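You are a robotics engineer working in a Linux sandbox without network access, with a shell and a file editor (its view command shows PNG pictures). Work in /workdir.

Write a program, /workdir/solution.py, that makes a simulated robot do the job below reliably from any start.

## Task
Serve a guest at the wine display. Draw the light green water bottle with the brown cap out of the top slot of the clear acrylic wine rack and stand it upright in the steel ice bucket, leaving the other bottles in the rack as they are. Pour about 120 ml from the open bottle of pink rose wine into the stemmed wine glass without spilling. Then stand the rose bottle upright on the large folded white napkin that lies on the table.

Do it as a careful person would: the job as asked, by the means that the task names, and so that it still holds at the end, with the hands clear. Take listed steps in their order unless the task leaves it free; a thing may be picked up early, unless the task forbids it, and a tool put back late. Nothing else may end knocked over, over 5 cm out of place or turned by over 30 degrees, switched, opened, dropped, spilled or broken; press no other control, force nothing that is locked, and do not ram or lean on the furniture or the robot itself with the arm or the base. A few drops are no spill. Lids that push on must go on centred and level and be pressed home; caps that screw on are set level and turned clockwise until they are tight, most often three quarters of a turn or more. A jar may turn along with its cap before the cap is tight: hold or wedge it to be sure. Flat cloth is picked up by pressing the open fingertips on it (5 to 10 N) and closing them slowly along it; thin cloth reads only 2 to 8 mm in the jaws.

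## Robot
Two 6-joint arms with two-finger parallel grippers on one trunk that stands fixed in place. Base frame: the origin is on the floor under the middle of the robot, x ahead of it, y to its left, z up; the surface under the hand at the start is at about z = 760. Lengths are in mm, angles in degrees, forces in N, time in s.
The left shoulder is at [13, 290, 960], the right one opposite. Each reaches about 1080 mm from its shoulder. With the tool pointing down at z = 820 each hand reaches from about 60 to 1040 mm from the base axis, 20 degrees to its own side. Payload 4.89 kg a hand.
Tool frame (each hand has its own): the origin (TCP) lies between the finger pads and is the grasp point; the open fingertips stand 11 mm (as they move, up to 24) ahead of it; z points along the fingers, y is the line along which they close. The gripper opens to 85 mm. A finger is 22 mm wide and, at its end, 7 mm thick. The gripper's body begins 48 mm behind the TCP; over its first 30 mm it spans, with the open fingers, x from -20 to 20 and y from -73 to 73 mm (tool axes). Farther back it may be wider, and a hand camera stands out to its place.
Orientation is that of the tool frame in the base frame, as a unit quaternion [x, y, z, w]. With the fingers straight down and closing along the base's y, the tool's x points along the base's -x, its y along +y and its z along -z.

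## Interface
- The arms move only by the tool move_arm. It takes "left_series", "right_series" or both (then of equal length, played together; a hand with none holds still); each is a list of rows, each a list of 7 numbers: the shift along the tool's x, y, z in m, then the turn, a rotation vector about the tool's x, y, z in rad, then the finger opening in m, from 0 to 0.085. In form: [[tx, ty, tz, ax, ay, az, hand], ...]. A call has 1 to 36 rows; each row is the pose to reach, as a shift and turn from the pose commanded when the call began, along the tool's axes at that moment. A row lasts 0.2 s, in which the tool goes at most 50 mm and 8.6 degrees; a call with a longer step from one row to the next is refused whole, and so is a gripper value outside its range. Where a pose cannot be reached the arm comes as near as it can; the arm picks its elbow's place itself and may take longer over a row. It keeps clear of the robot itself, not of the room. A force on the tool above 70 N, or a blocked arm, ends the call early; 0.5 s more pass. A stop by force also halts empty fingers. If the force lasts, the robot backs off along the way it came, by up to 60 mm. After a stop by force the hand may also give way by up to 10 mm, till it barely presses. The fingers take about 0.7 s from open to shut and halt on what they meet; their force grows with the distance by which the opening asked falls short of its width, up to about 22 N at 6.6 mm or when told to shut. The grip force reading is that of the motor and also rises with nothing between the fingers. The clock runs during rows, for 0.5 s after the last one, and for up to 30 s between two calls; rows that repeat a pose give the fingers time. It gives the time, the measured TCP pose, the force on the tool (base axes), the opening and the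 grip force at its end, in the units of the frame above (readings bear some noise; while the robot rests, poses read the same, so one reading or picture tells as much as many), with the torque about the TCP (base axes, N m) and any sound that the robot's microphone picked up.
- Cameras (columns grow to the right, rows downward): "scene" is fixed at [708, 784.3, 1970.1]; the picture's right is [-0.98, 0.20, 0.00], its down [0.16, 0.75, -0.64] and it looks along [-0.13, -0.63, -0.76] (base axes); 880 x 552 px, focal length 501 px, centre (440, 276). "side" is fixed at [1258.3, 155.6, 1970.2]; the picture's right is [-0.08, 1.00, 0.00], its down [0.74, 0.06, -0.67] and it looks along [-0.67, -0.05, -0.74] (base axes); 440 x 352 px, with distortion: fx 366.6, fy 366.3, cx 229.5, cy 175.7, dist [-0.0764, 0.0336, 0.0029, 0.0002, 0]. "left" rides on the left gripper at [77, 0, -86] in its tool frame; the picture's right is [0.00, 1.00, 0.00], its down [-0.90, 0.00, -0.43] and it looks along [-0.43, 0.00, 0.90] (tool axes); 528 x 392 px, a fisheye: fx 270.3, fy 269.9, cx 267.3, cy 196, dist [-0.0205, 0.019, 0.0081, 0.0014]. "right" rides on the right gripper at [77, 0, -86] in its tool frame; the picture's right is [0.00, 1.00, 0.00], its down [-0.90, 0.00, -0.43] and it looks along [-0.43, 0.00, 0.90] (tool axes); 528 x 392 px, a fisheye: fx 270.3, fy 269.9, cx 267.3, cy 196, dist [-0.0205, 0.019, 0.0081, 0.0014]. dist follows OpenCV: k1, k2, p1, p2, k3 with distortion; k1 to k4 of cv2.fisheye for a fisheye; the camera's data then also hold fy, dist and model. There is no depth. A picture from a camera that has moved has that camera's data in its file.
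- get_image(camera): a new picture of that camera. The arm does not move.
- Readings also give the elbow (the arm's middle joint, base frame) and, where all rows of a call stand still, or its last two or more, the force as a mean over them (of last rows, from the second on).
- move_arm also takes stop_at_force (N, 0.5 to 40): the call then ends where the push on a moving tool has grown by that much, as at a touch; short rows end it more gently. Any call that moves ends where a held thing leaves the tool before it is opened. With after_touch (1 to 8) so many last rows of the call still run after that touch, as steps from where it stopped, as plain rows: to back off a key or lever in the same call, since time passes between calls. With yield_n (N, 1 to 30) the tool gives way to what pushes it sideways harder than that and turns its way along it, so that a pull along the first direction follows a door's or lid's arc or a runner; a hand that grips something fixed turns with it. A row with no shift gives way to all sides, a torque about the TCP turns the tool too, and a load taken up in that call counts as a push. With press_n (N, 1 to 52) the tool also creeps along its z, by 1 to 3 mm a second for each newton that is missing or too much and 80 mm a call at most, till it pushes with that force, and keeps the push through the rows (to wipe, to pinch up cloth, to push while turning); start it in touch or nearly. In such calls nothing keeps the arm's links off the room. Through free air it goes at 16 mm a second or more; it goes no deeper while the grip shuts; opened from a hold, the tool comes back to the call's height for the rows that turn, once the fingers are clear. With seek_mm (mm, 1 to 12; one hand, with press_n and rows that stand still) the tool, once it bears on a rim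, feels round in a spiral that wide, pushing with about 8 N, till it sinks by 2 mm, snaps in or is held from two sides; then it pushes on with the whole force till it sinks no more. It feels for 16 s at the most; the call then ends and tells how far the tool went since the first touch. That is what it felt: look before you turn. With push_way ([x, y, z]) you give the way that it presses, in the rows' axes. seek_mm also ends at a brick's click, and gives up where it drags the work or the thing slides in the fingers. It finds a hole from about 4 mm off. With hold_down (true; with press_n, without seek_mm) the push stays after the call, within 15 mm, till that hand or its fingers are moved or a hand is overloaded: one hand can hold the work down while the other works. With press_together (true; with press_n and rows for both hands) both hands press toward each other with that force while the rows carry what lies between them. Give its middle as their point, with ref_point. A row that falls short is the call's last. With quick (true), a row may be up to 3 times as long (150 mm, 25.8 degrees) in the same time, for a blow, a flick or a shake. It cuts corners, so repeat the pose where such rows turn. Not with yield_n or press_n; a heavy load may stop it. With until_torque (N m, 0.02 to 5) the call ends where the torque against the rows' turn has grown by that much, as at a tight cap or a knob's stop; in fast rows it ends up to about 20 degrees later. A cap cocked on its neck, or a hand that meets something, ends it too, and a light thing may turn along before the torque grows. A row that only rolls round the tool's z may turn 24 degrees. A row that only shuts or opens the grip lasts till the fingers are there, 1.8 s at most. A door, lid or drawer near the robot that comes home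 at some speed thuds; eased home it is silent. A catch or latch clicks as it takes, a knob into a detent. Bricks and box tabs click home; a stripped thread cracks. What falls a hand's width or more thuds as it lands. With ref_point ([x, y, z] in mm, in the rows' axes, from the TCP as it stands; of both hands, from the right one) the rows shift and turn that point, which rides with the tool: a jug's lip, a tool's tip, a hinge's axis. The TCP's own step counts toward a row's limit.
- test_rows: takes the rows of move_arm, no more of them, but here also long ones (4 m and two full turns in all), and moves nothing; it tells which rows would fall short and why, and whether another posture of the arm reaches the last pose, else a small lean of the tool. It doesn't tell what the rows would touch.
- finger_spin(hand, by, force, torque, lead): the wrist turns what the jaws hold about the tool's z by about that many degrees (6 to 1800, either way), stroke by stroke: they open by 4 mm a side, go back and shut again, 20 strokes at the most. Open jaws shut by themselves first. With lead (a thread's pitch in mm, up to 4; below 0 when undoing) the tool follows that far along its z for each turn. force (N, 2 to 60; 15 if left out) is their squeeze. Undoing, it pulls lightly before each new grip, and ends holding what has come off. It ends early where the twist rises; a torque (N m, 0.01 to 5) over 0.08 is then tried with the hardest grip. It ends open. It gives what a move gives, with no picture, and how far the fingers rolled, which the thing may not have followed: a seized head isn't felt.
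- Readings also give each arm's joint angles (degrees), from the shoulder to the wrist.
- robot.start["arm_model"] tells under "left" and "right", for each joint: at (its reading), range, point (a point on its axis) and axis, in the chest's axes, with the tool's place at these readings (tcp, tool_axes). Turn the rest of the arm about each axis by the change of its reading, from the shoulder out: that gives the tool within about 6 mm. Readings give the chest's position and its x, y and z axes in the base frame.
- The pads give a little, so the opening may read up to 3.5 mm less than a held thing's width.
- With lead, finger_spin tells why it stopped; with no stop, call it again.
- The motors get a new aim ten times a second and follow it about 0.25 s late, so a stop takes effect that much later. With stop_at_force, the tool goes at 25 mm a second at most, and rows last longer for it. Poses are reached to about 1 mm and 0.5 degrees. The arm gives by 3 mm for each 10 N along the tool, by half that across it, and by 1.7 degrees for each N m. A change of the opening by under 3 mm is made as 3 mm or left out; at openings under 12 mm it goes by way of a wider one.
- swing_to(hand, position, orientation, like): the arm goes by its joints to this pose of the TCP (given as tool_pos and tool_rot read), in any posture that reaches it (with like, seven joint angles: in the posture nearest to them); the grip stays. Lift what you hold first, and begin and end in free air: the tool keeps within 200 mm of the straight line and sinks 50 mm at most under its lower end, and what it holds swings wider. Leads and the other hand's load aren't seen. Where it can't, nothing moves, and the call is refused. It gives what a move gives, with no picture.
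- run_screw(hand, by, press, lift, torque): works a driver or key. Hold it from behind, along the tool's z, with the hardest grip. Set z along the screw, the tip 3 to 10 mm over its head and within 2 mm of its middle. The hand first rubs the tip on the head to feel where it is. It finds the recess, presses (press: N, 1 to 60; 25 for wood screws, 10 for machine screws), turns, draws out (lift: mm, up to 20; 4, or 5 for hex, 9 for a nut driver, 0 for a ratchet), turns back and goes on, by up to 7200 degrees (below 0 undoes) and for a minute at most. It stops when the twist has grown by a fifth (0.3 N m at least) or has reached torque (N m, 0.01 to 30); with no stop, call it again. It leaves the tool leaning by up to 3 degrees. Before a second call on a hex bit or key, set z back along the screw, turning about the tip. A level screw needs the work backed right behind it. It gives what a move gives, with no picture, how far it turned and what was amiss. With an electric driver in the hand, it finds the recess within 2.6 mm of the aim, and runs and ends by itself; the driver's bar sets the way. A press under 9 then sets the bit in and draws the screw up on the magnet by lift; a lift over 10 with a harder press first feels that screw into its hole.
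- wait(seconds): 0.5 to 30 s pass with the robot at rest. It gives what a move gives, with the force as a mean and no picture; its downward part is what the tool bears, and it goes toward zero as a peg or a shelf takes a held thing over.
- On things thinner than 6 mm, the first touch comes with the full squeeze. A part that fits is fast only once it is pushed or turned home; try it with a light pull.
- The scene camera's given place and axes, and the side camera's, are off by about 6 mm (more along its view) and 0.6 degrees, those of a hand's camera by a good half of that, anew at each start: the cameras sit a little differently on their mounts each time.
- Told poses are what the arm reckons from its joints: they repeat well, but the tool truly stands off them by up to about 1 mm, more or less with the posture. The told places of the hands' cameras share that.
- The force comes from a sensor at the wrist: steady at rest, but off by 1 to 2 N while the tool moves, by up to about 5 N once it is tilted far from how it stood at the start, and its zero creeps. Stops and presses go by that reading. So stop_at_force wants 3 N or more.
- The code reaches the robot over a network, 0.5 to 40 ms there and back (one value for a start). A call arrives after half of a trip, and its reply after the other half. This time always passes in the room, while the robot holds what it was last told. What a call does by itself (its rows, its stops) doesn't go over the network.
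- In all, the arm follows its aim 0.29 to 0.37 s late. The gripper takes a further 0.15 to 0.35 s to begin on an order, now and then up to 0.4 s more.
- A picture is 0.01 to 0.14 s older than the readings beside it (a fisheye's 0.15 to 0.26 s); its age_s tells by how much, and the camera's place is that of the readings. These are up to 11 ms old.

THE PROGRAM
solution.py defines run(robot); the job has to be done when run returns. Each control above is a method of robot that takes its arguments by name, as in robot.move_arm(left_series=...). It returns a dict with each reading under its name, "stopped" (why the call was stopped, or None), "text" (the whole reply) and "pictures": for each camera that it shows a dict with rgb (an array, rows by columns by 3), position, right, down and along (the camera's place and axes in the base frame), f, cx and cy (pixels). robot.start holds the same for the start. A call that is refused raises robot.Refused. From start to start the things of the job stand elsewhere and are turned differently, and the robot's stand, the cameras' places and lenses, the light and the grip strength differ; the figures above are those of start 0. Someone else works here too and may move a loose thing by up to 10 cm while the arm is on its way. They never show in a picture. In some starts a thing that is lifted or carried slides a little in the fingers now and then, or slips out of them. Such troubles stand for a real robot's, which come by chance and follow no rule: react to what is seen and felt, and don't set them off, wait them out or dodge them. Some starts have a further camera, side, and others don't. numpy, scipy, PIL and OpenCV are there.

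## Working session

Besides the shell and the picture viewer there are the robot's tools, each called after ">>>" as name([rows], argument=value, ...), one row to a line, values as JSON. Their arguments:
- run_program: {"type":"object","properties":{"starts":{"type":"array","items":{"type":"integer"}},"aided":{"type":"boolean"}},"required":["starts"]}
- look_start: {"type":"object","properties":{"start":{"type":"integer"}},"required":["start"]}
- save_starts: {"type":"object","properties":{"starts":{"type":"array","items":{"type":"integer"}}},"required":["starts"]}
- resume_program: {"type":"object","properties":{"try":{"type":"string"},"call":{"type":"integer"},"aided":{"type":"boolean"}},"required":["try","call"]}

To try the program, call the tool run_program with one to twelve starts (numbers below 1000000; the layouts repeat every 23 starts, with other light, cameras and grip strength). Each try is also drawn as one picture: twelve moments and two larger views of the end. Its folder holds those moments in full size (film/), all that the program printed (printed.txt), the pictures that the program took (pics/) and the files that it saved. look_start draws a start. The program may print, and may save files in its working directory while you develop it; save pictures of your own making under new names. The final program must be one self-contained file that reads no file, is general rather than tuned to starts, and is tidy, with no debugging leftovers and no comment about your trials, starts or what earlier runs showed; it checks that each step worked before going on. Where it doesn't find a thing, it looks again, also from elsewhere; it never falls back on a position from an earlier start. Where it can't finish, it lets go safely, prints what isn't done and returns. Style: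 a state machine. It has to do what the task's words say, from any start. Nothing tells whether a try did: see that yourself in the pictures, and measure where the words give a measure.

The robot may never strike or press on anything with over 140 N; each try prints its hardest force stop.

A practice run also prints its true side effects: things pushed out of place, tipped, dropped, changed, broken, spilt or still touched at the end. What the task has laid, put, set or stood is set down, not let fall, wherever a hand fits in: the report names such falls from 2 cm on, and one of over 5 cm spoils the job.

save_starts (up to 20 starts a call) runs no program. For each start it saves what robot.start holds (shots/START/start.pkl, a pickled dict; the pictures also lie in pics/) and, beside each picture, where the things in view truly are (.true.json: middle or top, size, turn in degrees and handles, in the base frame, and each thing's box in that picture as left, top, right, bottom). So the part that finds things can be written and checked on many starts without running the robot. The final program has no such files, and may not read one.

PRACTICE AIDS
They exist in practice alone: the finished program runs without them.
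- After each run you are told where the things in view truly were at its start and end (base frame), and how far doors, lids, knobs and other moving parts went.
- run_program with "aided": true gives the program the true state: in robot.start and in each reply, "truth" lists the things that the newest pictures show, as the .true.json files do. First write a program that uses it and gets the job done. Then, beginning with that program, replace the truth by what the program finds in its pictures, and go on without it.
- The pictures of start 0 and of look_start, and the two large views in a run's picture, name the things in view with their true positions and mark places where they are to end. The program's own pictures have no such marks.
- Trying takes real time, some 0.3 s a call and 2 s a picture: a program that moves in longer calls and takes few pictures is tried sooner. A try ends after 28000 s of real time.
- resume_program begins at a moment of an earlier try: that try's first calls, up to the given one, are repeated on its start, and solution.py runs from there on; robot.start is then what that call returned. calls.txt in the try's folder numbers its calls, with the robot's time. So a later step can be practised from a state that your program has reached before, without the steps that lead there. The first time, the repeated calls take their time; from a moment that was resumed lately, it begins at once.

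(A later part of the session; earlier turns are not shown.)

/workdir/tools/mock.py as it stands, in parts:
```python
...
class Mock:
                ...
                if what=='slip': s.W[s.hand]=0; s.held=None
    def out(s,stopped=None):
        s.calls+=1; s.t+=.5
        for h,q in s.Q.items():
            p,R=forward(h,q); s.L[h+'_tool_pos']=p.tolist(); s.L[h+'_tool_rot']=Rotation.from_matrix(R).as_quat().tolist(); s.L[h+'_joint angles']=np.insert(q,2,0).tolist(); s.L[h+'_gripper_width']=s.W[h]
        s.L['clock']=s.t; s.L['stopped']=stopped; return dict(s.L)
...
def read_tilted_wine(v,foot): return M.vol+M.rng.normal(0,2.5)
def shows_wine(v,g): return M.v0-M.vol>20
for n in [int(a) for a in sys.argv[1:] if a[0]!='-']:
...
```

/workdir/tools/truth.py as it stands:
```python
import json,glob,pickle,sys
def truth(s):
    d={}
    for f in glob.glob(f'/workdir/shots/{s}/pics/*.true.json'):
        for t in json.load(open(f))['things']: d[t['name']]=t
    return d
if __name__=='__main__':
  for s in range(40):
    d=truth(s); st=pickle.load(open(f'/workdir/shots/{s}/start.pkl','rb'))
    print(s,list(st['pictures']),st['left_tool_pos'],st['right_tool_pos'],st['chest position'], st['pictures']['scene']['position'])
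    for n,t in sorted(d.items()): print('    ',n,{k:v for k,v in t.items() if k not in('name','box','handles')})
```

```bash
cd /workdir && sed -i 's/\]\*s.inb/]*int(s.inb)/; s/def show/def show/' tools/mock.py && sed -i "s/def out(s,stopped=None):/def out(s,stopped=None):\n        s.L.setdefault('x',0)/" tools/mock.py && python3 tools/mock.py -v 0 2>&1 | tail -20; python3 tools/mock.py $(seq 1 22) 2>&1 | tail -30
```

```text
    STATE place_water 60.60000000000006
    STATE check_water 73.90000000000018
    STATE survey 76.5000000000002
    STATE reach_rose 84.5000000000002
    choose (18.0, 'right', 55)
    choose (18.0, 'left', 175)
    STATE grip_rose 101.80000000000021
    STATE lift_rose 113.70000000000032
    STATE carry_to_glass 120.10000000000036
    pour plan 43.39639160229362 54 1
    STATE pour 124.10000000000036
    POURED 121.2317804519007
Poured 121 ml.
    STATE carry_to_napkin 161.59999999999954
    napkin plan (16.199999999999886, 90)
    STATE place_rose 183.59999999999954
    STATE check_rose 196.69999999999916
    STATE finish 201.59999999999897
The guest is served.
0 ok 120 right (-21, 'grip_water', 'left') t 216 calls 125 pics 51 cpu 2 []
1 ok 121 right (-21, 'grip_water', 'left') t 208 calls 121 pics 51 cpu 3 []
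2 ok 114 right (-21, 'grip_water', 'left') t 212 calls 124 pics 52 cpu 2 []
3 ok 111 right (-21, 'grip_water', 'left') t 197 calls 114 pics 49 cpu 2 []
4 ok 117 right (-21, 'grip_water', 'left') t 202 calls 118 pics 50 cpu 2 []
5 ok 120 right (-21, 'grip_water', 'left') t 210 calls 123 pics 54 cpu 2 []
6 ok 118 left (-21, 'grip_water', 'left') t 212 calls 128 pics 59 cpu 2 []
7 ok 127 right (-21, 'grip_water', 'left') t 192 calls 114 pics 52 cpu 3 []
8 FAIL 0 right (-21, 'grip_water', 'left') t 136 calls 69 pics 14 cpu 4 ['carry_to_glass: there is no free way for the left arm', 'carry_to_glass: there is no free way for the left arm', 'carry_to_glass: there is no free way for the left arm', 'carry_to_glass: there is no free way for the left arm', 'carry_to_glass: there is no free way for the left arm', 'Not done: the wine is poured; the rose bottle stands on the napkin']
9 ok 117 right (-21, 'grip_water', 'left') t 210 calls 121 pics 49 cpu 2 []
10 ok 117 right (-21, 'grip_water', 'left') t 209 calls 121 pics 50 cpu 3 []
11 ok 117 right (-21, 'grip_water', 'left') t 210 calls 121 pics 52 cpu 3 ['JUMP grip_water [  46.2   57.9   14.8  -17.3 -136.2  -90. ] [ 45.7  57.3  45.7 192.9 135.7  90. ]']
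12 ok 120 right (-21, 'grip_water', 'left') t 219 calls 131 pics 58 cpu 3 []
13 ok 127 right (-21, 'grip_water', 'left') t 196 calls 115 pics 51 cpu 3 []
14 ok 120 right (-21, 'grip_water', 'left') t 207 calls 120 pics 50 cpu 3 []
15 ok 113 right (-21, 'grip_water', 'left') t 210 calls 121 pics 49 cpu 2 []
16 ok 109 right (-21, 'grip_water', 'left') t 215 calls 124 pics 52 cpu 2 []
17 ok 124 right (-21, 'grip_water', 'left') t 205 calls 121 pics 53 cpu 2 []
18 FAIL 0 right (-21, 'grip_water', 'left') t 132 calls 67 pics 14 cpu 3 ['carry_to_glass: the left arm cannot reach its goal', 'carry_to_glass: the left arm cannot reach its goal', 'carry_to_glass: the left arm cannot reach its goal', 'carry_to_glass: the left arm cannot reach its goal', 'carry_to_glass: the left arm cannot reach its goal', 'Not done: the wine is poured; the rose bottle stands on the napkin']
19 ok 118 right (-21, 'grip_water', 'left') t 215 calls 125 pics 51 cpu 2 []
20 ok 127 right (-21, 'grip_water', 'left') t 216 calls 126 pics 53 cpu 3 []
22 FAIL 118 left (-21, 'grip_water', 'left') t 183 calls 107 pics 45 cpu 3 ['carry_to_napkin: the right arm cannot reach its goal', 'carry_to_napkin: the right arm cannot reach its goal', 'carry_to_napkin: the right arm cannot reach its goal', 'carry_to_napkin: the right arm cannot reach its goal', 'carry_to_napkin: the right arm cannot reach its goal', 'Not done: the rose bottle stands on the napkin']
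```

```bash
cd /workdir; ls; cat tools/build.sh; cat dev/p1_base.py
```

```text
__pycache__
dev
pics
runs
shots
solution.py
start0
tools
v
#!/bin/bash
cd /workdir; cat dev/p1_base.py dev/p2_vision.py dev/p3_plan.py dev/p4_rig.py dev/p5_job.py dev/p9_debug.py > solution.py; python3 -m py_compile solution.py && wc -l solution.py
"""Serve a guest at the wine display.

The left hand draws the water bottle out of the rack by its neck and stands it in the
ice bucket. One hand then takes the rose bottle by its body, pours while its camera reads
the wine's line in the bottle, and stands the bottle on the napkin. The other hand's camera
keeps an eye on the glass and on the napkin.
Lengths are in mm, angles in degrees, forces in N and volumes in ml.
"""
import collections
import itertools
import math

import cv2
import numpy as np
from scipy import ndimage, optimize
from scipy.spatial.transform import Rotation

HANDS = ("left", "right")
AHEAD, LEFT, UP = np.eye(3)
TABLE = 760.0
PORTION = 120.0

# Sizes of the things of the job; heights count from each thing's foot.
WATER_LENGTH, WATER_RADIUS, CAP_LENGTH, CAP_RADIUS = 283.0, 39.0, 21.0, 15.2
RACK_SLOT = TABLE + 442.0   # the height of a bottle's axis in the top slot
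BUCKET_HEIGHT, BUCKET_MOUTH, BUCKET_RADIUS, BUCKET_FLOOR = 190.0, 72.0, 86.0, 4.0
ROSE_HEIGHT, ROSE_RADIUS, ROSE_BORE, ROSE_NECK, ROSE_MOUTH = 296.0, 38.0, 34.3, 14.0, 10.5
WINE_RADIUS, WINE_OUTLINE = 35.3, 37.4      # as the wine looks through the wall, from in front and at the sides
GLASS_HEIGHT, GLASS_RIM, GLASS_RADIUS = 205.0, 31.3, 41.0
TUMBLER_HEIGHT, TUMBLER_RIM = 92.0, 39.0
NAPKIN_SIDE, NAPKIN_HEIGHT = 162.0, 7.0

WATER_GRIP = 36.0           # the fingers hold the neck this far from the cap's top
ROSE_GRIP = 125.0           # the fingers hold the body this far above its foot
CARRY_HEIGHT = 1225.0       # the held rose bottle clears everything on the table


class Trouble(Exception):
    """A step did not work."""


# ---------------------------------------------------------------- geometry

def unit(v):
    v = np.asarray(v, float)
    return v / np.linalg.norm(v)


def heading(angle):
    return np.array([math.cos(math.radians(angle)), math.sin(math.radians(angle)), 0.0])


def turn(axis, angle):
    return Rotation.from_rotvec(unit(axis) * math.radians(angle)).as_matrix()


def frame(z, x):
    """Tool axes with the fingers along z and the camera toward x."""
    z = unit(z)
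    x = unit(x - z * np.dot(x, z))
    return np.column_stack([x, np.cross(z, x), z])


def at(xy, z):
    return np.array([xy[0], xy[1], z], float)


def grid(*axes):
    return np.stack(np.meshgrid(*axes, indexing="ij"), -1)


def apart(a, b):
    return math.hypot(a[0] - b[0], a[1] - b[1])


def between(start, end, count):
    """Poses at even steps after start, up to and including end."""
    spin = Rotation.from_matrix(end[1] @ start[1].T).as_rotvec()
    return [(start[0] + (end[0] - start[0]) * t, Rotation.from_rotvec(spin * t).as_matrix() @ start[1])
            for t in np.arange(1, count + 1) / count]


DOWN = frame(-UP, -AHEAD)           # fingers down, camera toward the robot
FACING = frame(AHEAD, UP)           # fingers toward the rack, camera on top
ASTRIDE = frame(AHEAD, -LEFT)       # fingers toward the rack, one above the other


# ---------------------------------------------------------------- the arms
# The left arm is the mirror image of the right one. Joint vectors leave out the fixed third joint.

ARM_BASE = np.array([60.0, -420.0, 960.0])
UPPER_ARM, FOREARM, SIDEWAYS, WRIST, TOOL = 425.0, 392.0, 134.0, 100.0, 242.0
JOINT_LOW = np.array([-170.0, -95.0, 2.0, -66.0, -170.0, -175.0])
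JOINT_HIGH = np.array([170.0, 112.0, 164.0, 273.0, 170.0, 175.0])
MIRROR = {"right": np.ones(3), "left": np.array([1.0, -1.0, 1.0])}
CAMERA_PLACE = np.array([77.0, 0.0, -86.0])

# Balls (x, y, z, radius in the tool frame) that cover the gripper and what it may hold.
GRIPPER_BALLS = np.array([[0, 0, -150, 45], [0, 0, -110, 44], [0, 0, -78, 36], [-35, 0, -105, 30],
                          [77, 0, -86, 25], [55, 0, -120, 20], [0, 53, -50, 23], [0, -53, -50, 23],
                          [0, 47, -3, 16], [0, -47, -3, 16]], float)
NO_BALLS = np.zeros((0, 4))
WATER_BALLS = np.array([[0, 0, s - WATER_GRIP, r] for s, r in
                        [(20, 17), (70, 24), (120, 38), (165, 42), (210, 42), (250, 46)]], float)
ROSE_BALLS = np.array([[s - ROSE_GRIP, 0, 0, r] for s, r in
                       [(30, 44), (65, 41), (100, 41), (135, 41), (170, 40), (195, 36),
                        (235, 15), (255, 15), (270, 15), (286, 15)]], float)


def skeleton(joints):
    """Axes and joint places of the right arm for rows of joint angles."""
    pan, lift, elbow, pitch, yaw, roll = np.radians(np.atleast_2d(joints)).T[..., None]
    out = np.cos(pan) * AHEAD + np.sin(pan) * LEFT
    side = np.cos(pan) * LEFT - np.sin(pan) * AHEAD
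    bend = ARM_BASE + UPPER_ARM * (np.sin(lift) * out + np.cos(lift) * UP)
    wrist = bend + FOREARM * (np.sin(lift + elbow) * out + np.cos(lift + elbow) * UP)
    slope = lift + elbow - pitch
    link = np.cos(slope) * out - np.sin(slope) * UP
    z = np.cos(yaw) * side - np.sin(yaw) * (np.sin(slope) * out + np.cos(slope) * UP)
    x = -np.cos(roll) * link - np.sin(roll) * np.cross(z, link)
    tcp = wrist + SIDEWAYS * side + WRIST * link + TOOL * z
    return side, bend, wrist, link, tcp, np.stack([x, np.cross(z, x), z], -1)


def forward(hand, joints):
    *_, tcp, axes = skeleton(joints)
    flip = MIRROR[hand]
    return tcp[0] * flip, axes[0] * np.outer(flip, flip)


def inverse(hand, pose):
    """The postures, at most two, that reach a pose well within the joints' ranges."""
    flip = MIRROR[hand]
    axes = pose[1] * np.outer(flip, flip)
    z = axes[:, 2]
    hub = pose[0] * flip - TOOL * z - ARM_BASE
    span = math.hypot(hub[0], hub[1])
    if span < SIDEWAYS + 20:
        return []
    pan = math.atan2(hub[1], hub[0]) - math.asin(SIDEWAYS / span)
    out = np.array([math.cos(pan), math.sin(pan), 0.0])
    found = []
    for sign in (1, -1):
        yaw = sign * math.acos(min(1.0, max(-1.0, z[1] * out[0] - z[0] * out[1])))
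        slope = math.atan2(-sign * (z @ out), -sign * z[2])
        link = math.cos(slope) * out - math.sin(slope) * UP
        far, high = (hub - WRIST * link) @ out, hub[2] - WRIST * link[2]
        cosine = (far ** 2 + high ** 2 - UPPER_ARM ** 2 - FOREARM ** 2) / (2 * UPPER_ARM * FOREARM)
        if abs(cosine) > 0.97:
            continue
        elbow = math.acos(cosine)
        lift = math.atan2(far, high) - math.atan2(FOREARM * math.sin(elbow), UPPER_ARM + FOREARM * cosine)
        roll = math.atan2(axes[:, 1] @ link, -(axes[:, 0] @ link))
        joints = np.degrees([pan, lift, elbow, lift + elbow - slope, yaw, roll])
        joints[3] = (joints[3] + 76.5) % 360 - 76.5
        if np.all(joints > JOINT_LOW + 3) and np.all(joints < JOINT_HIGH - 3):
            found.append(joints)
    return found


def wrist_slope(joints):
    """0 where the wrist's link points outward (tool down), 90 where it hangs down (tool level)."""
    return joints[1] + joints[2] - joints[3]


def posture(hand, pose, slope):
    """The posture for a pose whose wrist slope is near the given one, or None."""
    near = [q for q in inverse(hand, pose) if abs(wrist_slope(q) - slope) < 89]
    return near[0] if near else None


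def postures(hand, poses, slope):
    """The postures along a path, or None if a pose is out of reach."""
    path = [posture(hand, pose, slope) for pose in poses]
    return None if any(joints is None for joints in path) else np.array(path)


SHOULDER_BALLS, FOREARM_BALLS = 7, 7


def arm_balls(hand, joints, load=NO_BALLS):
    """Centres (postures, balls, 3) and radii of balls that cover an arm and its load."""
    side, bend, wrist, link, tcp, axes = skeleton(joints)
    hub = wrist + SIDEWAYS * side
    parts = [(ARM_BASE + 0 * side, 68)]
    parts += [(ARM_BASE + (bend - ARM_BASE) * t + 138 * side, 62) for t in np.linspace(0, 1, SHOULDER_BALLS - 1)]
    parts += [(bend + (wrist - bend) * t + 7 * side, 62 if t == 0 else 46) for t in np.linspace(0, 1, FOREARM_BALLS)]
    parts += [(wrist + 70 * side, 45), (hub - 15 * link, 46), (hub + 50 * link, 44),
              (hub + WRIST * link - 15 * axes[..., 2], 46), (hub + WRIST * link + 45 * axes[..., 2], 44)]
    held = np.vstack([GRIPPER_BALLS, load * np.append(MIRROR[hand], 1)])
    centres = np.concatenate([np.stack([p for p, _ in parts], 1),
                              tcp[:, None] + np.einsum("nij,kj->nki", axes, held[:, :3])], 1)
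    return centres * MIRROR[hand], np.append([r for _, r in parts], held[:, 3])


# ---------------------------------------------------------------- free space

class Space:
    """Obstacles as upright cylinders (x, y, radius, top), boxes and balls."""

    def __init__(self):
        self.cylinders = [(-70, 0, 45, 1500), (60, 420, 78, 1000), (60, -420, 78, 1000)]
        self.boxes = [((-120, -540, 0), (185, 540, 797)), ((185, -2000, 0), (2000, 2000, TABLE + 42))]
        self.balls = np.array([[-45.0, 0.0, 1545.0, 115.0]])

    def add_balls(self, centres, radii):
        radii = np.broadcast_to(radii, centres.shape[:-1])
        self.balls = np.vstack([self.balls, np.column_stack([centres.reshape(-1, 3), radii.ravel()])])
        return self

    def distance(self, points):
        gaps = [(np.linalg.norm(points[..., None, :] - self.balls[:, :3], axis=-1) - self.balls[:, 3]).min(-1)]
        for x, y, radius, top in self.cylinders:
            aside, above = np.hypot(points[..., 0] - x, points[..., 1] - y) - radius, points[..., 2] - top
            gaps.append(np.hypot(np.maximum(aside, 0), np.maximum(above, 0)) + np.minimum(np.maximum(aside, above), 0))
        for low, high in self.boxes:
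            beyond = np.maximum(np.subtract(low, points), points - high)
            gaps.append(np.linalg.norm(np.maximum(beyond, 0), axis=-1) + np.minimum(beyond.max(-1), 0))
        return np.min(gaps, 0)

    def clearance(self, hand, joints, load=NO_BALLS, standing=False):
        """The least gap of an arm, in these postures, to the obstacles and to itself.

        A load that is standing is about to be lifted or set down and is left out.
        """
        centres, radii = arm_balls(hand, joints, NO_BALLS if standing else load)
        least = (self.distance(centres[:, 3:]) - radii[3:]).min()
        wrist = SHOULDER_BALLS + FOREARM_BALLS
        for near, far in ((slice(0, SHOULDER_BALLS), slice(wrist - 1, None)),
                          (slice(SHOULDER_BALLS, wrist - 2), slice(wrist + 5, None))):
            gaps = np.linalg.norm(centres[:, near, None] - centres[:, None, far], axis=-1)
            least = min(least, (gaps - radii[near, None] - radii[far]).min())
        return float(least)

    def swing_clearance(self, hand, start, end, load=NO_BALLS):
        count = 2 + int(np.abs(end - start).max() / 4)
        return self.clearance(hand, np.linspace(start, end, count), load)
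```

```bash
cd /workdir; cat dev/p2_vision.py
```

```text
# ---------------------------------------------------------------- pictures

class View:
    """A picture of a hand's fisheye camera, with the hand's pose."""

    def __init__(self, picture, pose, camera_shift):
        self.picture, self.pose = picture, pose
        self.place = np.array(picture["position"]) + pose[1] @ camera_shift
        self.axes = np.array([picture["right"], picture["down"], picture["along"]])
        red, green, blue = np.moveaxis(np.log(cv2.GaussianBlur(picture["rgb"].astype(np.float32), (0, 0), 0.6) + 12), 2, 0)
        self.light = (red + 2 * green + blue) / 4
        self.red = red - green - np.median(red - green)
        self.blue = blue - green - np.median(blue - green)

    def project(self, points):
        x, y, z = np.moveaxis((points - self.place) @ self.axes.T, -1, 0)
        off = np.hypot(x, y) + 1e-9
        angle = np.arctan2(off, z)
        spread = angle * np.polyval([*self.picture["dist"][::-1], 1], angle ** 2) / off
        return (self.picture["cx"] - 0.5 + self.picture["f"] * x * spread,
                self.picture["cy"] - 0.5 + self.picture["fy"] * y * spread)

    def sample(self, layer, points):
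        """A layer's values where the points show; not a number outside the picture."""
        columns, rows = self.project(points)
        return ndimage.map_coordinates(layer, [rows, columns], order=1, cval=np.nan)

    def from_tool(self, points):
        return self.pose[0] + points @ self.pose[1].T


def climb(merit, start, steps, rounds=4):
    """The place and value of a maximum, by a search on ever finer grids."""
    best = np.array(start, float)
    for _ in range(rounds):
        trials = best + np.array(list(itertools.product(range(-3, 4), repeat=len(best)))) * steps
        values = merit(trials)
        best, steps = trials[np.argmax(values)], np.divide(steps, 3)
    return best, float(values.max())


def contrast(difference, scale):
    """Differences squeezed into -1..1, so that no single strong edge decides a match."""
    return np.nan_to_num(np.tanh(difference / scale))


def find_camera_shift(view):
    """How far a camera sits off its told place, from the light sides of the open pads, or None."""
    along = np.linspace(-24, 0, 13)
    edges = [(11, 44.1, z, 0, 1, 0) for z in along] + [(11, 49.4, z, 0, -1, 0) for z in along[:8]]
    edges += [(11, y, -26.5, 0, 0, 1.5) for y in np.linspace(45.3, 48.2, 5)]
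    edges = np.vstack([edges, np.multiply(edges, (1, -1, 1, 1, -1, 1))])

    def merit(shifts):
        places = edges[:, :3] - shifts[:, None]
        inner, outer = (view.sample(view.light, view.from_tool(places + side * edges[:, 3:])) for side in (0.8, -0.8))
        return contrast(inner - outer, 0.6).mean(1) - 0.0003 * (shifts ** 2).sum(1)

    seeds = grid(np.arange(-10, 11.0), np.arange(-8, 9.0), np.arange(-12, 13.0)).reshape(-1, 3)
    shift, match = climb(merit, seeds[np.argmax(merit(seeds))], (0.4, 0.4, 0.4), 2)
    return shift if match > 0.45 else None


class Map:
    """A level patch of the room, onto which pictures are spread to be searched."""

    def __init__(self, low, high, step):
        self.step = step
        self.places = grid(*(np.arange(a, b + step, step) for a, b in zip(low, high)))

    def spread(self, view, height):
        points = np.dstack([self.places, np.full(self.places.shape[:2], height)])
        return view.sample(view.light, points).astype(np.float32)

    def shifted(self, layer, offset):
        """The layer's values that far from each place."""
        move = np.array([[1, 0, offset[1] / self.step], [0, 1, offset[0] / self.step]])
        return cv2.warpAffine(layer, move, layer.shape[::-1], flags=cv2.INTER_LINEAR | cv2.WARP_INVERSE_MAP,
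                              borderValue=np.nan)

    def glass_ring(self, view, height, radius):
        """How well a thin dark ring shows round each place."""
        light = self.spread(view, height)
        gap = max(2.2, 1.8 * np.linalg.norm(at(self.places.mean((0, 1)), height) - view.place) / view.picture["f"])
        total = 0
        for angle in range(0, 360, 12):
            inner, line, outer = (self.shifted(light, heading(angle) * (radius + d)) for d in (-gap, 0, gap))
            total = total + contrast(np.maximum(np.minimum(inner, outer) - line, -0.02), 0.06)
        return total / 30

    def steel_rim(self, view):
        """How well the edges of the bucket's rolled rim run round each place."""
        slope = np.stack(np.gradient(self.spread(view, TABLE + BUCKET_HEIGHT - 5), self.step), -1)
        total = 0
        for angle in range(0, 360, 10):
            radial, tangent = (np.abs(slope @ heading(angle + a)[:2]) for a in (0, 90))
            edge = (contrast(radial, 0.03) - contrast(tangent, 0.03)).astype(np.float32)
            total = total + sum(np.nan_to_num(self.shifted(edge, heading(angle) * r)) for r in (72, 76, 80, 84))
        return total / (36 * 4) * 2

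    def white_square(self, view):
        """How well a square of the napkin's size, lighter than the table, shows round each place."""
        light, match = self.spread(view, TABLE + NAPKIN_HEIGHT), -1
        for angle in range(0, 90, 4):
            total = 0
            for out in (heading(angle + quarter) for quarter in range(0, 360, 90)):
                edge = contrast(self.shifted(light, -5 * out) - self.shifted(light, 5 * out), 0.12)
                total = total + sum(np.nan_to_num(self.shifted(edge, NAPKIN_SIDE * (out / 2 + t * np.cross(UP, out))))
                                    for t in np.linspace(-0.44, 0.44, 6))
            match = np.maximum(match, total / 24)
        return match


# How a thing is matched: the map's step and margin, the least match that counts, and how far from
# its last place a single view may be trusted to tell it from other things.
Looks = collections.namedtuple("Looks", "matcher step margin enough reach")
LOOKS = {
    "glass": Looks(lambda area, view: area.glass_ring(view, TABLE + GLASS_HEIGHT, GLASS_RIM), 1.5, 40, 0.22, 20),
    "rose": Looks(lambda area, view: area.glass_ring(view, TABLE + ROSE_HEIGHT, 12.2), 1.5, 20, 0.33, 25),
    "tumbler": Looks(lambda area, view: area.glass_ring(view, TABLE + TUMBLER_HEIGHT, TUMBLER_RIM), 1.5, 48, 0.08, 20),
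    "bucket": Looks(Map.steel_rim, 2.5, 90, 0.45, 120),
    "napkin": Looks(Map.white_square, 3.0, 125, 0.6, 120),
}


def find_anywhere(name, views):
    """Where on the table two of the views agree on a thing, or None."""
    matcher, step, margin, enough, _ = LOOKS[name]
    area = Map((170 - margin, -680 - margin), (780 + margin, 600 + margin), step)
    slack = -0.002 * (grid(*[np.arange(-4, 5) * step] * 2) ** 2).sum(-1)
    second, first = np.sort([ndimage.grey_dilation(matcher(area, view), structure=slack) for view in views], 0)[-2:]
    match = np.minimum((first + second) / 2, 2 * second)
    best = np.unravel_index(np.argmax(match), match.shape)
    log('anywhere',name,match[best],match[np.linalg.norm(area.places-area.places[best],axis=-1)>40].max(),area.places[best])
    return area.places[best] if match[best] > enough else None


def find_near(name, view, spot):
    """Where one view shows a thing near its last place, or None."""
    matcher, step, margin, enough, reach = LOOKS[name]
    area = Map(spot - reach - margin, spot + reach + margin, step / 2)
    match = np.where(np.linalg.norm(area.places - spot, axis=-1) <= reach, matcher(area, view), -1)
    best = np.unravel_index(np.argmax(match), match.shape)
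    log('near',name,match[best],area.places[best])
    return area.places[best] if match[best] > enough and apart(area.places[best], spot) < reach - 2 else None


def cap_match(views, tips, axis=AHEAD):
    """How well the outline of a dark brown cap shows for each of these places of its top."""
    total = 0
    for view in views:
        toward = unit(np.cross(axis, np.cross(view.place - tips.mean(0), axis)))
        spokes = np.array([turn(axis, angle) @ toward for angle in range(5, 360, 10)])
        rim = np.outer(np.where(spokes @ toward > 0, CAP_LENGTH, 2.0), axis)
        inner, outer = (tips[:, None] + rim + spokes * (CAP_RADIUS + d) for d in (-1.5, 1.5))
        total = total + contrast(view.sample(view.light, outer) - view.sample(view.light, inner), 0.4).mean(1)
        total = total + contrast(view.sample(view.red, inner) - view.sample(view.red, outer), 0.15).mean(1)
    return total / len(views)


def spot_cap(view):
    """Roughly where the brown cap of the light green bottle is, seen from in front of the rack, or None."""
    tips = grid(np.arange(580, 860, 8.0), np.arange(-330, 200, 3.0), [RACK_SLOT]).reshape(-1, 3)
    face = tips[:, None] + [(0, 0, 0), (0, 10, 0), (0, -10, 0), (0, 0, 10), (0, 0, -10)]
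    body = tips[:, None] + [(115, 0, 20), (115, 12, 14), (115, -12, 14)]
    brown = contrast(view.sample(view.red, face), 0.1) + contrast(np.median(view.light) - view.sample(view.light, face), 0.4)
    green = contrast(-view.sample(view.red + view.blue, body), 0.5)
    match = np.minimum(brown.mean(1) / 2, green.mean(1))
    log('spot',match.max(),match[np.abs(tips[:,1]-tips[np.argmax(match),1])>30].max(),tips[np.argmax(match)])
    return fit_cap([view], tips[np.argmax(match)], (8, 2, 0)) if match.max() > 0.5 else None


def fit_cap(views, guess, steps=(4, 2, 2), axis=AHEAD):
    """The middle of the cap's top by its outline in the views, or None."""
    tip, match = climb(lambda tips: cap_match(views, tips, axis), guess, steps, 3)
    log('cap',match,0,tip)
    return tip if match > 0.5 else None


# ---------------------------------------------------------------- the wine in the rose bottle

STATIONS = np.arange(8.0, ROSE_HEIGHT, 1.0)
BORES = np.interp(STATIONS, (187, 200, 208, 214, 220, 228), (ROSE_BORE, 32.0, 26.5, 19.0, 12.0, ROSE_MOUTH))


def wine_volume(level, tilt=0.0):
    """The volume under a surface that lies so high above the middle of the tilted bottle's foot."""
    sine, cosine = max(1e-3, math.sin(math.radians(tilt))), math.cos(math.radians(tilt))
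    depth = np.clip((level - STATIONS * cosine) / (BORES * sine), -1, 1)
    return float(np.sum(BORES ** 2 * (np.arccos(-depth) + depth * np.sqrt(1 - depth ** 2)))) / 1000


def brim_tilt(volume):
    """The tilt at which so much wine reaches the lip."""
    def excess(tilt):
        lip = ROSE_HEIGHT * math.cos(math.radians(tilt)) - ROSE_MOUTH * math.sin(math.radians(tilt))
        return wine_volume(lip, tilt) - volume
    return optimize.brentq(excess, 30, 110)


def level_match(view, feet, levels):
    """How well the near edge of the wine's surface shows, for upright bottles with these feet and levels."""
    toward = unit((view.place - feet.mean(0)) * (1, 1, 0))
    arc = np.array([turn(UP, angle) @ toward for angle in range(-44, 45, 4)]) * WINE_RADIUS
    below, above = (view.sample(view.red, (feet + np.outer(levels + d, UP))[:, None] + arc) for d in (-1.0, 1.0))
    return contrast(below - above, 0.15).mean(1)


def read_level(view, foot):
    """How high above its foot the wine stands in the upright bottle, or None."""
    levels = np.arange(70, 215, 0.25)
    match = ndimage.gaussian_filter1d(level_match(view, foot[None], levels), 1.5)
    log('level',match.max(),levels[np.argmax(match)])
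    return float(levels[np.argmax(match)]) if match.max() > 0.3 else None


def find_rose_foot(view, foot):
    """The rose bottle's foot, by the wine's outline as seen from the side, or None."""
    heights = np.outer(np.append(np.arange(2, 16, 1.0), np.arange(16, 90, 6.0)), -UP)

    def outline(trials):
        feet = foot + trials * (1, 1, 0)
        away = (feet - view.place) * (1, 1, 0)
        far = np.linalg.norm(away, axis=1, keepdims=True)
        total = 0
        for side in (1, -1):
            out = side * np.cross(UP, away) * np.sqrt(far ** 2 - WINE_OUTLINE ** 2) / far ** 2 - away * WINE_OUTLINE / far ** 2
            inner, outer = (view.sample(view.red, (feet + np.outer(trials[:, 2], UP) + out * (WINE_OUTLINE + d))[:, None] + heights)
                            for d in (-1.5, 1.5))
            total = total + contrast(inner - outer, 0.25).mean(1) / 2
        return total + 0.5 * level_match(view, feet, trials[:, 2]) - 0.0015 * (trials[:, :2] ** 2).sum(1)

    seeds = grid(np.arange(-9, 10, 1.5), np.arange(-9, 10, 1.5), np.arange(100, 212, 1.0)).reshape(-1, 3)
    best, match = climb(outline, seeds[np.argmax(outline(seeds))], (0.6, 0.6, 0.4), 2)
    log('foot',match,best)
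    return foot + best * (1, 1, 0) if match > 0.33 else None


def read_tilted_wine(view, foot):
    """The volume in the tilted bottle by its line on the near wall, or None. The foot is in the tool frame."""
    up = view.pose[1].T @ UP
    stations = np.arange(133.0, 183.0, 1.0)
    levels = stations.mean() * up[0] + np.arange(-28, 32, 0.1)

    def redness(rise):
        aside = np.clip((levels[:, None] + rise - stations * up[0]) / up[1], -WINE_RADIUS, WINE_RADIUS)
        wall = np.stack([stations + 0 * aside, aside, -np.sqrt(WINE_RADIUS ** 2 - aside ** 2)], -1)
        return view.sample(view.red, view.from_tool(foot + wall))

    match = ndimage.gaussian_filter1d(contrast(redness(-0.7) - redness(0.7), 0.25).mean(1), 2)
    log('tilt',match.max(),levels[np.argmax(match)],math.degrees(math.acos(up[0])),wine_volume(levels[np.argmax(match)], math.degrees(math.acos(up[0]))))
    return wine_volume(levels[np.argmax(match)], math.degrees(math.acos(up[0]))) if match.max() > 0.2 else None


def shows_wine(view, glass):
    """Whether the bowl of the glass looks pink."""
    bowl = at(glass, TABLE + 122) + grid(*[np.arange(-12, 13, 4.0)] * 2, [0.0]).reshape(-1, 3)
    log('pink',np.nanmedian(view.sample(view.red, bowl)))
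    return np.nanmedian(view.sample(view.red, bowl)) > 0.06
```

```bash
cd /workdir; cat dev/p3_plan.py dev/p4_rig.py
```

```text
# ---------------------------------------------------------------- plans

STANDOFF = 62.0             # the open fingertips are clear of the rose bottle this far back
ENOUGH_ROOM = 45.0
LEAST_ROOM = 6.0
POUR_FROM = 64.0            # beyond this tilt the bottle turns about its lip

# Postures that bring the level left hand to point down, its jaws always above and below the load.
TURN_DOWN = np.array([[8, 4, 66, -20, -8, -90], [8, 0, 55, 55, 8, 0], [8, 0, 55, 55, 90, 0]], float)


def other(hand):
    return "left" if hand == "right" else "right"


def comfort(path):
    """A small bonus for postures far from a folded elbow and from the singular wrist."""
    return (-0.5 * max(0.0, path[:, 2].max() - 145) - 0.4 * max(0.0, 25 - np.abs(path[:, 4]).min())
            - 0.3 * max(0.0, np.abs(path[:, 4]).max() - 140))


def side_poses(spot, angle, foot=TABLE):
    """Poses for a side grip on the rose bottle: above the standoff, standoff, grip, lifted."""
    axes = frame(heading(angle), UP)
    grip = at(spot, foot + ROSE_GRIP)
    back = grip - STANDOFF * axes[:, 2]
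    return [(at(back, CARRY_HEIGHT), axes), (back, axes), (grip, axes), (at(spot, CARRY_HEIGHT), axes)]


def plan_side_grip(space, hand, spot, prefer=None):
    """The best (merit, heading) from which a hand takes or leaves the rose bottle at a spot."""
    options = []
    for angle in range(-180, 180, 5):
        above, back, grip, lifted = side_poses(spot, angle)
        path = postures(hand, [above] + between(above, back, 6) + [grip] + between(grip, lifted, 6), 90)
        if path is None:
            continue
        room = space.clearance(hand, path)
        if room >= LEAST_ROOM:
            detour = 0 if prefer is None else abs((angle - prefer + 180) % 360 - 180)
            options.append((min(room, ENOUGH_ROOM) + comfort(path) - 0.05 * detour, angle))
    return max(options, default=None)


class Pour:
    """The rose bottle's way from upright to pouring, by a roll of the wrist."""

    def __init__(self, glass, angle, way, reach=ROSE_HEIGHT - ROSE_GRIP):
        self.glass, self.angle, self.way, self.reach = np.array(glass), angle, way, reach
        self.upright = frame(heading(angle), UP)
        self.toward = way * np.cross(heading(angle), UP)

    def lip(self, tilt):
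        return at(self.glass, TABLE + GLASS_HEIGHT + 19 + 0.45 * max(0.0, 85 - tilt)) - 5 * self.toward

    def pose(self, tilt):
        axes = turn(heading(self.angle), self.way * tilt) @ self.upright
        if tilt < POUR_FROM:
            place = self.pose(POUR_FROM)[0]
            return at(place, place[2] + (CARRY_HEIGHT - place[2]) * (1 - tilt / POUR_FROM)), axes
        lip = self.reach * AHEAD + ROSE_NECK * (self.upright.T @ self.toward)
        return self.lip(tilt) - axes @ lip, axes

    def path(self, hand):
        return postures(hand, [self.pose(tilt) for tilt in (0, 16, 32, 44, 54, POUR_FROM, 80, 96)], 90)


def plan_pour(space, hand, glass, prefer=None, shun=()):
    """The best (merit, Pour) into the glass, unlike the pours to shun, or None."""
    options = []
    for angle, way in itertools.product(range(-180, 180, 6), (1, -1)):
        pour = Pour(glass, angle, way)
        path = None if any(pour.toward @ tried.toward > 0.9 for tried in shun) else pour.path(hand)
        if path is None or not (np.all(path[:, 4] > 10) or np.all(path[:, 4] < -10)):
            continue
        room = space.clearance(hand, path, ROSE_BALLS)
        if room >= LEAST_ROOM:
            detour = 0 if prefer is None else abs((angle - prefer + 180) % 360 - 180)
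            options.append((min(room, ENOUGH_ROOM) + comfort(path) - 0.03 * detour, pour))
    return max(options, key=lambda option: option[0], default=None)


def plan_watch(space, hand, target, taken=()):
    """The best posture for a hand's camera to look down on a target, away from places already taken."""
    middle = DOWN @ turn(LEFT, -13) @ UP
    options = []
    for bearing, elevation, distance in itertools.product(range(0, 360, 20), (84, 70, 56, 44), (330, 410, 510, 640)):
        back = math.cos(math.radians(elevation)) * heading(bearing) + math.sin(math.radians(elevation)) * UP
        camera = target + distance * back
        axes = turn(np.cross(back, middle), math.degrees(math.acos(-middle @ back))) @ DOWN
        joints = posture(hand, (camera - axes @ CAMERA_PLACE, axes), 0)
        if joints is None or any(np.linalg.norm(camera - place) < 130 for place in taken):
            continue
        sight = space.distance(target + np.outer(np.arange(130, distance - 60, 30), back)).min()
        room = space.clearance(hand, joints) if sight > 25 else 0
        if room > 30:
            merit = min(room, 60) + min(sight, 60) - 0.12 * distance + 0.4 * elevation + comfort(joints[None])
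            options.append((merit, joints))
    return max(options, key=lambda option: option[0], default=(0, None))[1]


def plan_swing(space, hand, start, goal, load=NO_BALLS):
    """Postures to pass through from start to goal. A load keeps its attitude on the way."""
    need = min(30.0, 0.8 * space.clearance(hand, np.array([start, goal]), load))

    def free(route):
        return all(space.swing_clearance(hand, a, b, load) >= need for a, b in zip([start] + route, route))

    def shifted(joints, shift):
        place, axes = forward(hand, joints)
        return posture(hand, (place + shift, axes), wrist_slope(joints))

    if free([goal]):
        return [goal]
    random = np.random.default_rng(0)
    for attempt in range(600):
        spread = min(1.0, 0.2 + attempt / 150)
        shifts = random.uniform((-250, -200, 0), (100, 200, 400), (2, 3)) * spread
        ends = [start, goal] if attempt % 2 else [start + (goal - start) * random.uniform(0, 1)]
        route = [shifted(joints, shift) for joints, shift in zip(ends, shifts)]
        if all(joints is not None for joints in route) and free(route + [goal]):
            return route + [goal]
    raise Trouble(f"there is no free way for the {hand} arm")


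# ---------------------------------------------------------------- the robot

OPEN, SHUT = 85.0, 0.0
SWING_PIECE = 50.0          # longer swings are split, so that they keep to the planned way


class Rig:
    """The robot's controls in the base frame, with the poses last commanded."""

    def __init__(self, robot):
        self.robot = robot
        self.reading = robot.start
        self.aim = {hand: self.pose(hand) for hand in HANDS}
        self.opening = {hand: OPEN for hand in HANDS}
        self.load = {hand: NO_BALLS for hand in HANDS}
        self.camera_shift = {hand: np.zeros(3) for hand in HANDS}

    def pose(self, hand):
        return (np.array(self.reading[hand + "_tool_pos"], float),
                Rotation.from_quat(self.reading[hand + "_tool_rot"]).as_matrix())

    def joints(self, hand):
        return np.delete(np.array(self.reading[hand + "_joint angles"], float), 2)

    def width(self, hand):
        return self.reading[hand + "_gripper_width"]

    def wait(self, seconds):
        self.reading = self.robot.wait(seconds=seconds)

    def feel(self, hand, seconds=0.5):
        """The mean force and torque on a resting hand."""
        self.wait(seconds)
        return np.array(self.reading[hand + "_force"]), np.array(self.reading[hand + "_wrist_torque"])

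    def look(self, hand):
        picture = self.robot.get_image(camera=hand)["pictures"][hand]
        return View(picture, self.pose(hand), self.camera_shift[hand])

    def follow(self, hand, poses, **options):
        """Runs through poses, one row each. Returns why the arm stopped early, or None."""
        for first in range(0, len(poses), 36):
            place, axes = self.aim[hand]
            sag = self.pose(hand)[0] - place
            part = poses[first:first + 36]
            rows = [[*(axes.T @ (p - place) / 1000).tolist(), *Rotation.from_matrix(axes.T @ r).as_rotvec().tolist(),
                     self.opening[hand] / 1000] for p, r in part]
            self.reading = self.robot.move_arm(**{hand + "_series": rows}, **options)
            self.aim[hand] = part[-1]
            if self.reading["stopped"]:
                self.aim[hand] = (self.pose(hand)[0] - sag, part[-1][1])
                return self.reading["stopped"]
            if np.linalg.norm(self.pose(hand)[0] - part[-1][0]) > 12:
                self.aim[hand] = self.pose(hand)
                return "fell short"
        return None

    def slide(self, hand, place, axes=None, step=30.0, **options):
        """A straight move. Returns why the arm stopped early, or None."""
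        start = self.aim[hand]
        end = (np.asarray(place, float), start[1] if axes is None else axes)
        angle = math.degrees(Rotation.from_matrix(end[1] @ start[1].T).magnitude())
        count = max(1, math.ceil(np.linalg.norm(end[0] - start[0]) / step), math.ceil(angle / 7))
        return self.follow(hand, between(start, end, count), **options)

    def move(self, hand, place, axes=None, step=30.0):
        """A straight move that has to arrive."""
        stopped = self.slide(hand, place, axes, step)
        if stopped:
            raise Trouble(f"the {hand} arm was stopped: {stopped}")

    def grip(self, hand, opening):
        self.opening[hand] = opening
        self.follow(hand, [self.aim[hand]] * 2)

    def swing(self, hand, goal):
        """A move straight in joint space, in short pieces where the wrist nears its singular line."""
        joints, piece = self.joints(hand), SWING_PIECE
        while np.abs(goal - joints).max() > 1e-6:
            step = (goal - joints) / math.ceil(np.abs(goal - joints).max() / piece)
            if piece > 25 and np.abs(np.linspace(joints[4], joints[4] + step[4], 9)).min() < 20:
                piece = 25.0
                continue
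            place, axes = forward(hand, joints + step)
            try:
                self.reading = self.robot.swing_to(
                    hand=hand, position=place.tolist(), like=np.insert(joints + step, 2, 0).tolist(),
                    orientation=Rotation.from_matrix(axes).as_quat().tolist())
            except self.robot.Refused as refusal:
                log('refused',refusal,joints,step)
                if piece < 5:
                    raise Trouble(f"the {hand} arm cannot swing on: {refusal}")
                piece /= 2
                continue
            self.aim[hand], joints, piece = (place, axes), joints + step, SWING_PIECE
            if np.abs(self.joints(hand)-joints).max()>6: log('off',joints,self.joints(hand))
            if self.reading["stopped"] or np.linalg.norm(self.pose(hand)[0] - place) > 15:
                self.aim[hand] = self.pose(hand)
                raise Trouble(f"the {hand} arm did not finish a swing: {self.reading['stopped']}")

    def feel_down(self, hand, expected):
        """Lowers a held thing till it stands. Returns whether it did so with the hand near the expected height."""
        place = self.aim[hand][0]
        if self.slide(hand, at(place, expected + 14), step=10, stop_at_force=6):
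            return self.aim[hand][0][2] < expected + 30
        return bool(self.slide(hand, at(place, expected - 14), step=1, stop_at_force=6))

    def balls(self, hand):
        return arm_balls(hand, self.joints(hand), self.load[hand])

    def travel(self, space, hand, goal):
        """Swings to a posture round the obstacles."""
        if goal is None:
            raise Trouble(f"the {hand} arm cannot reach its goal")
        for joints in plan_swing(space, hand, self.joints(hand), goal, self.load[hand]):
            self.swing(hand, joints)
```

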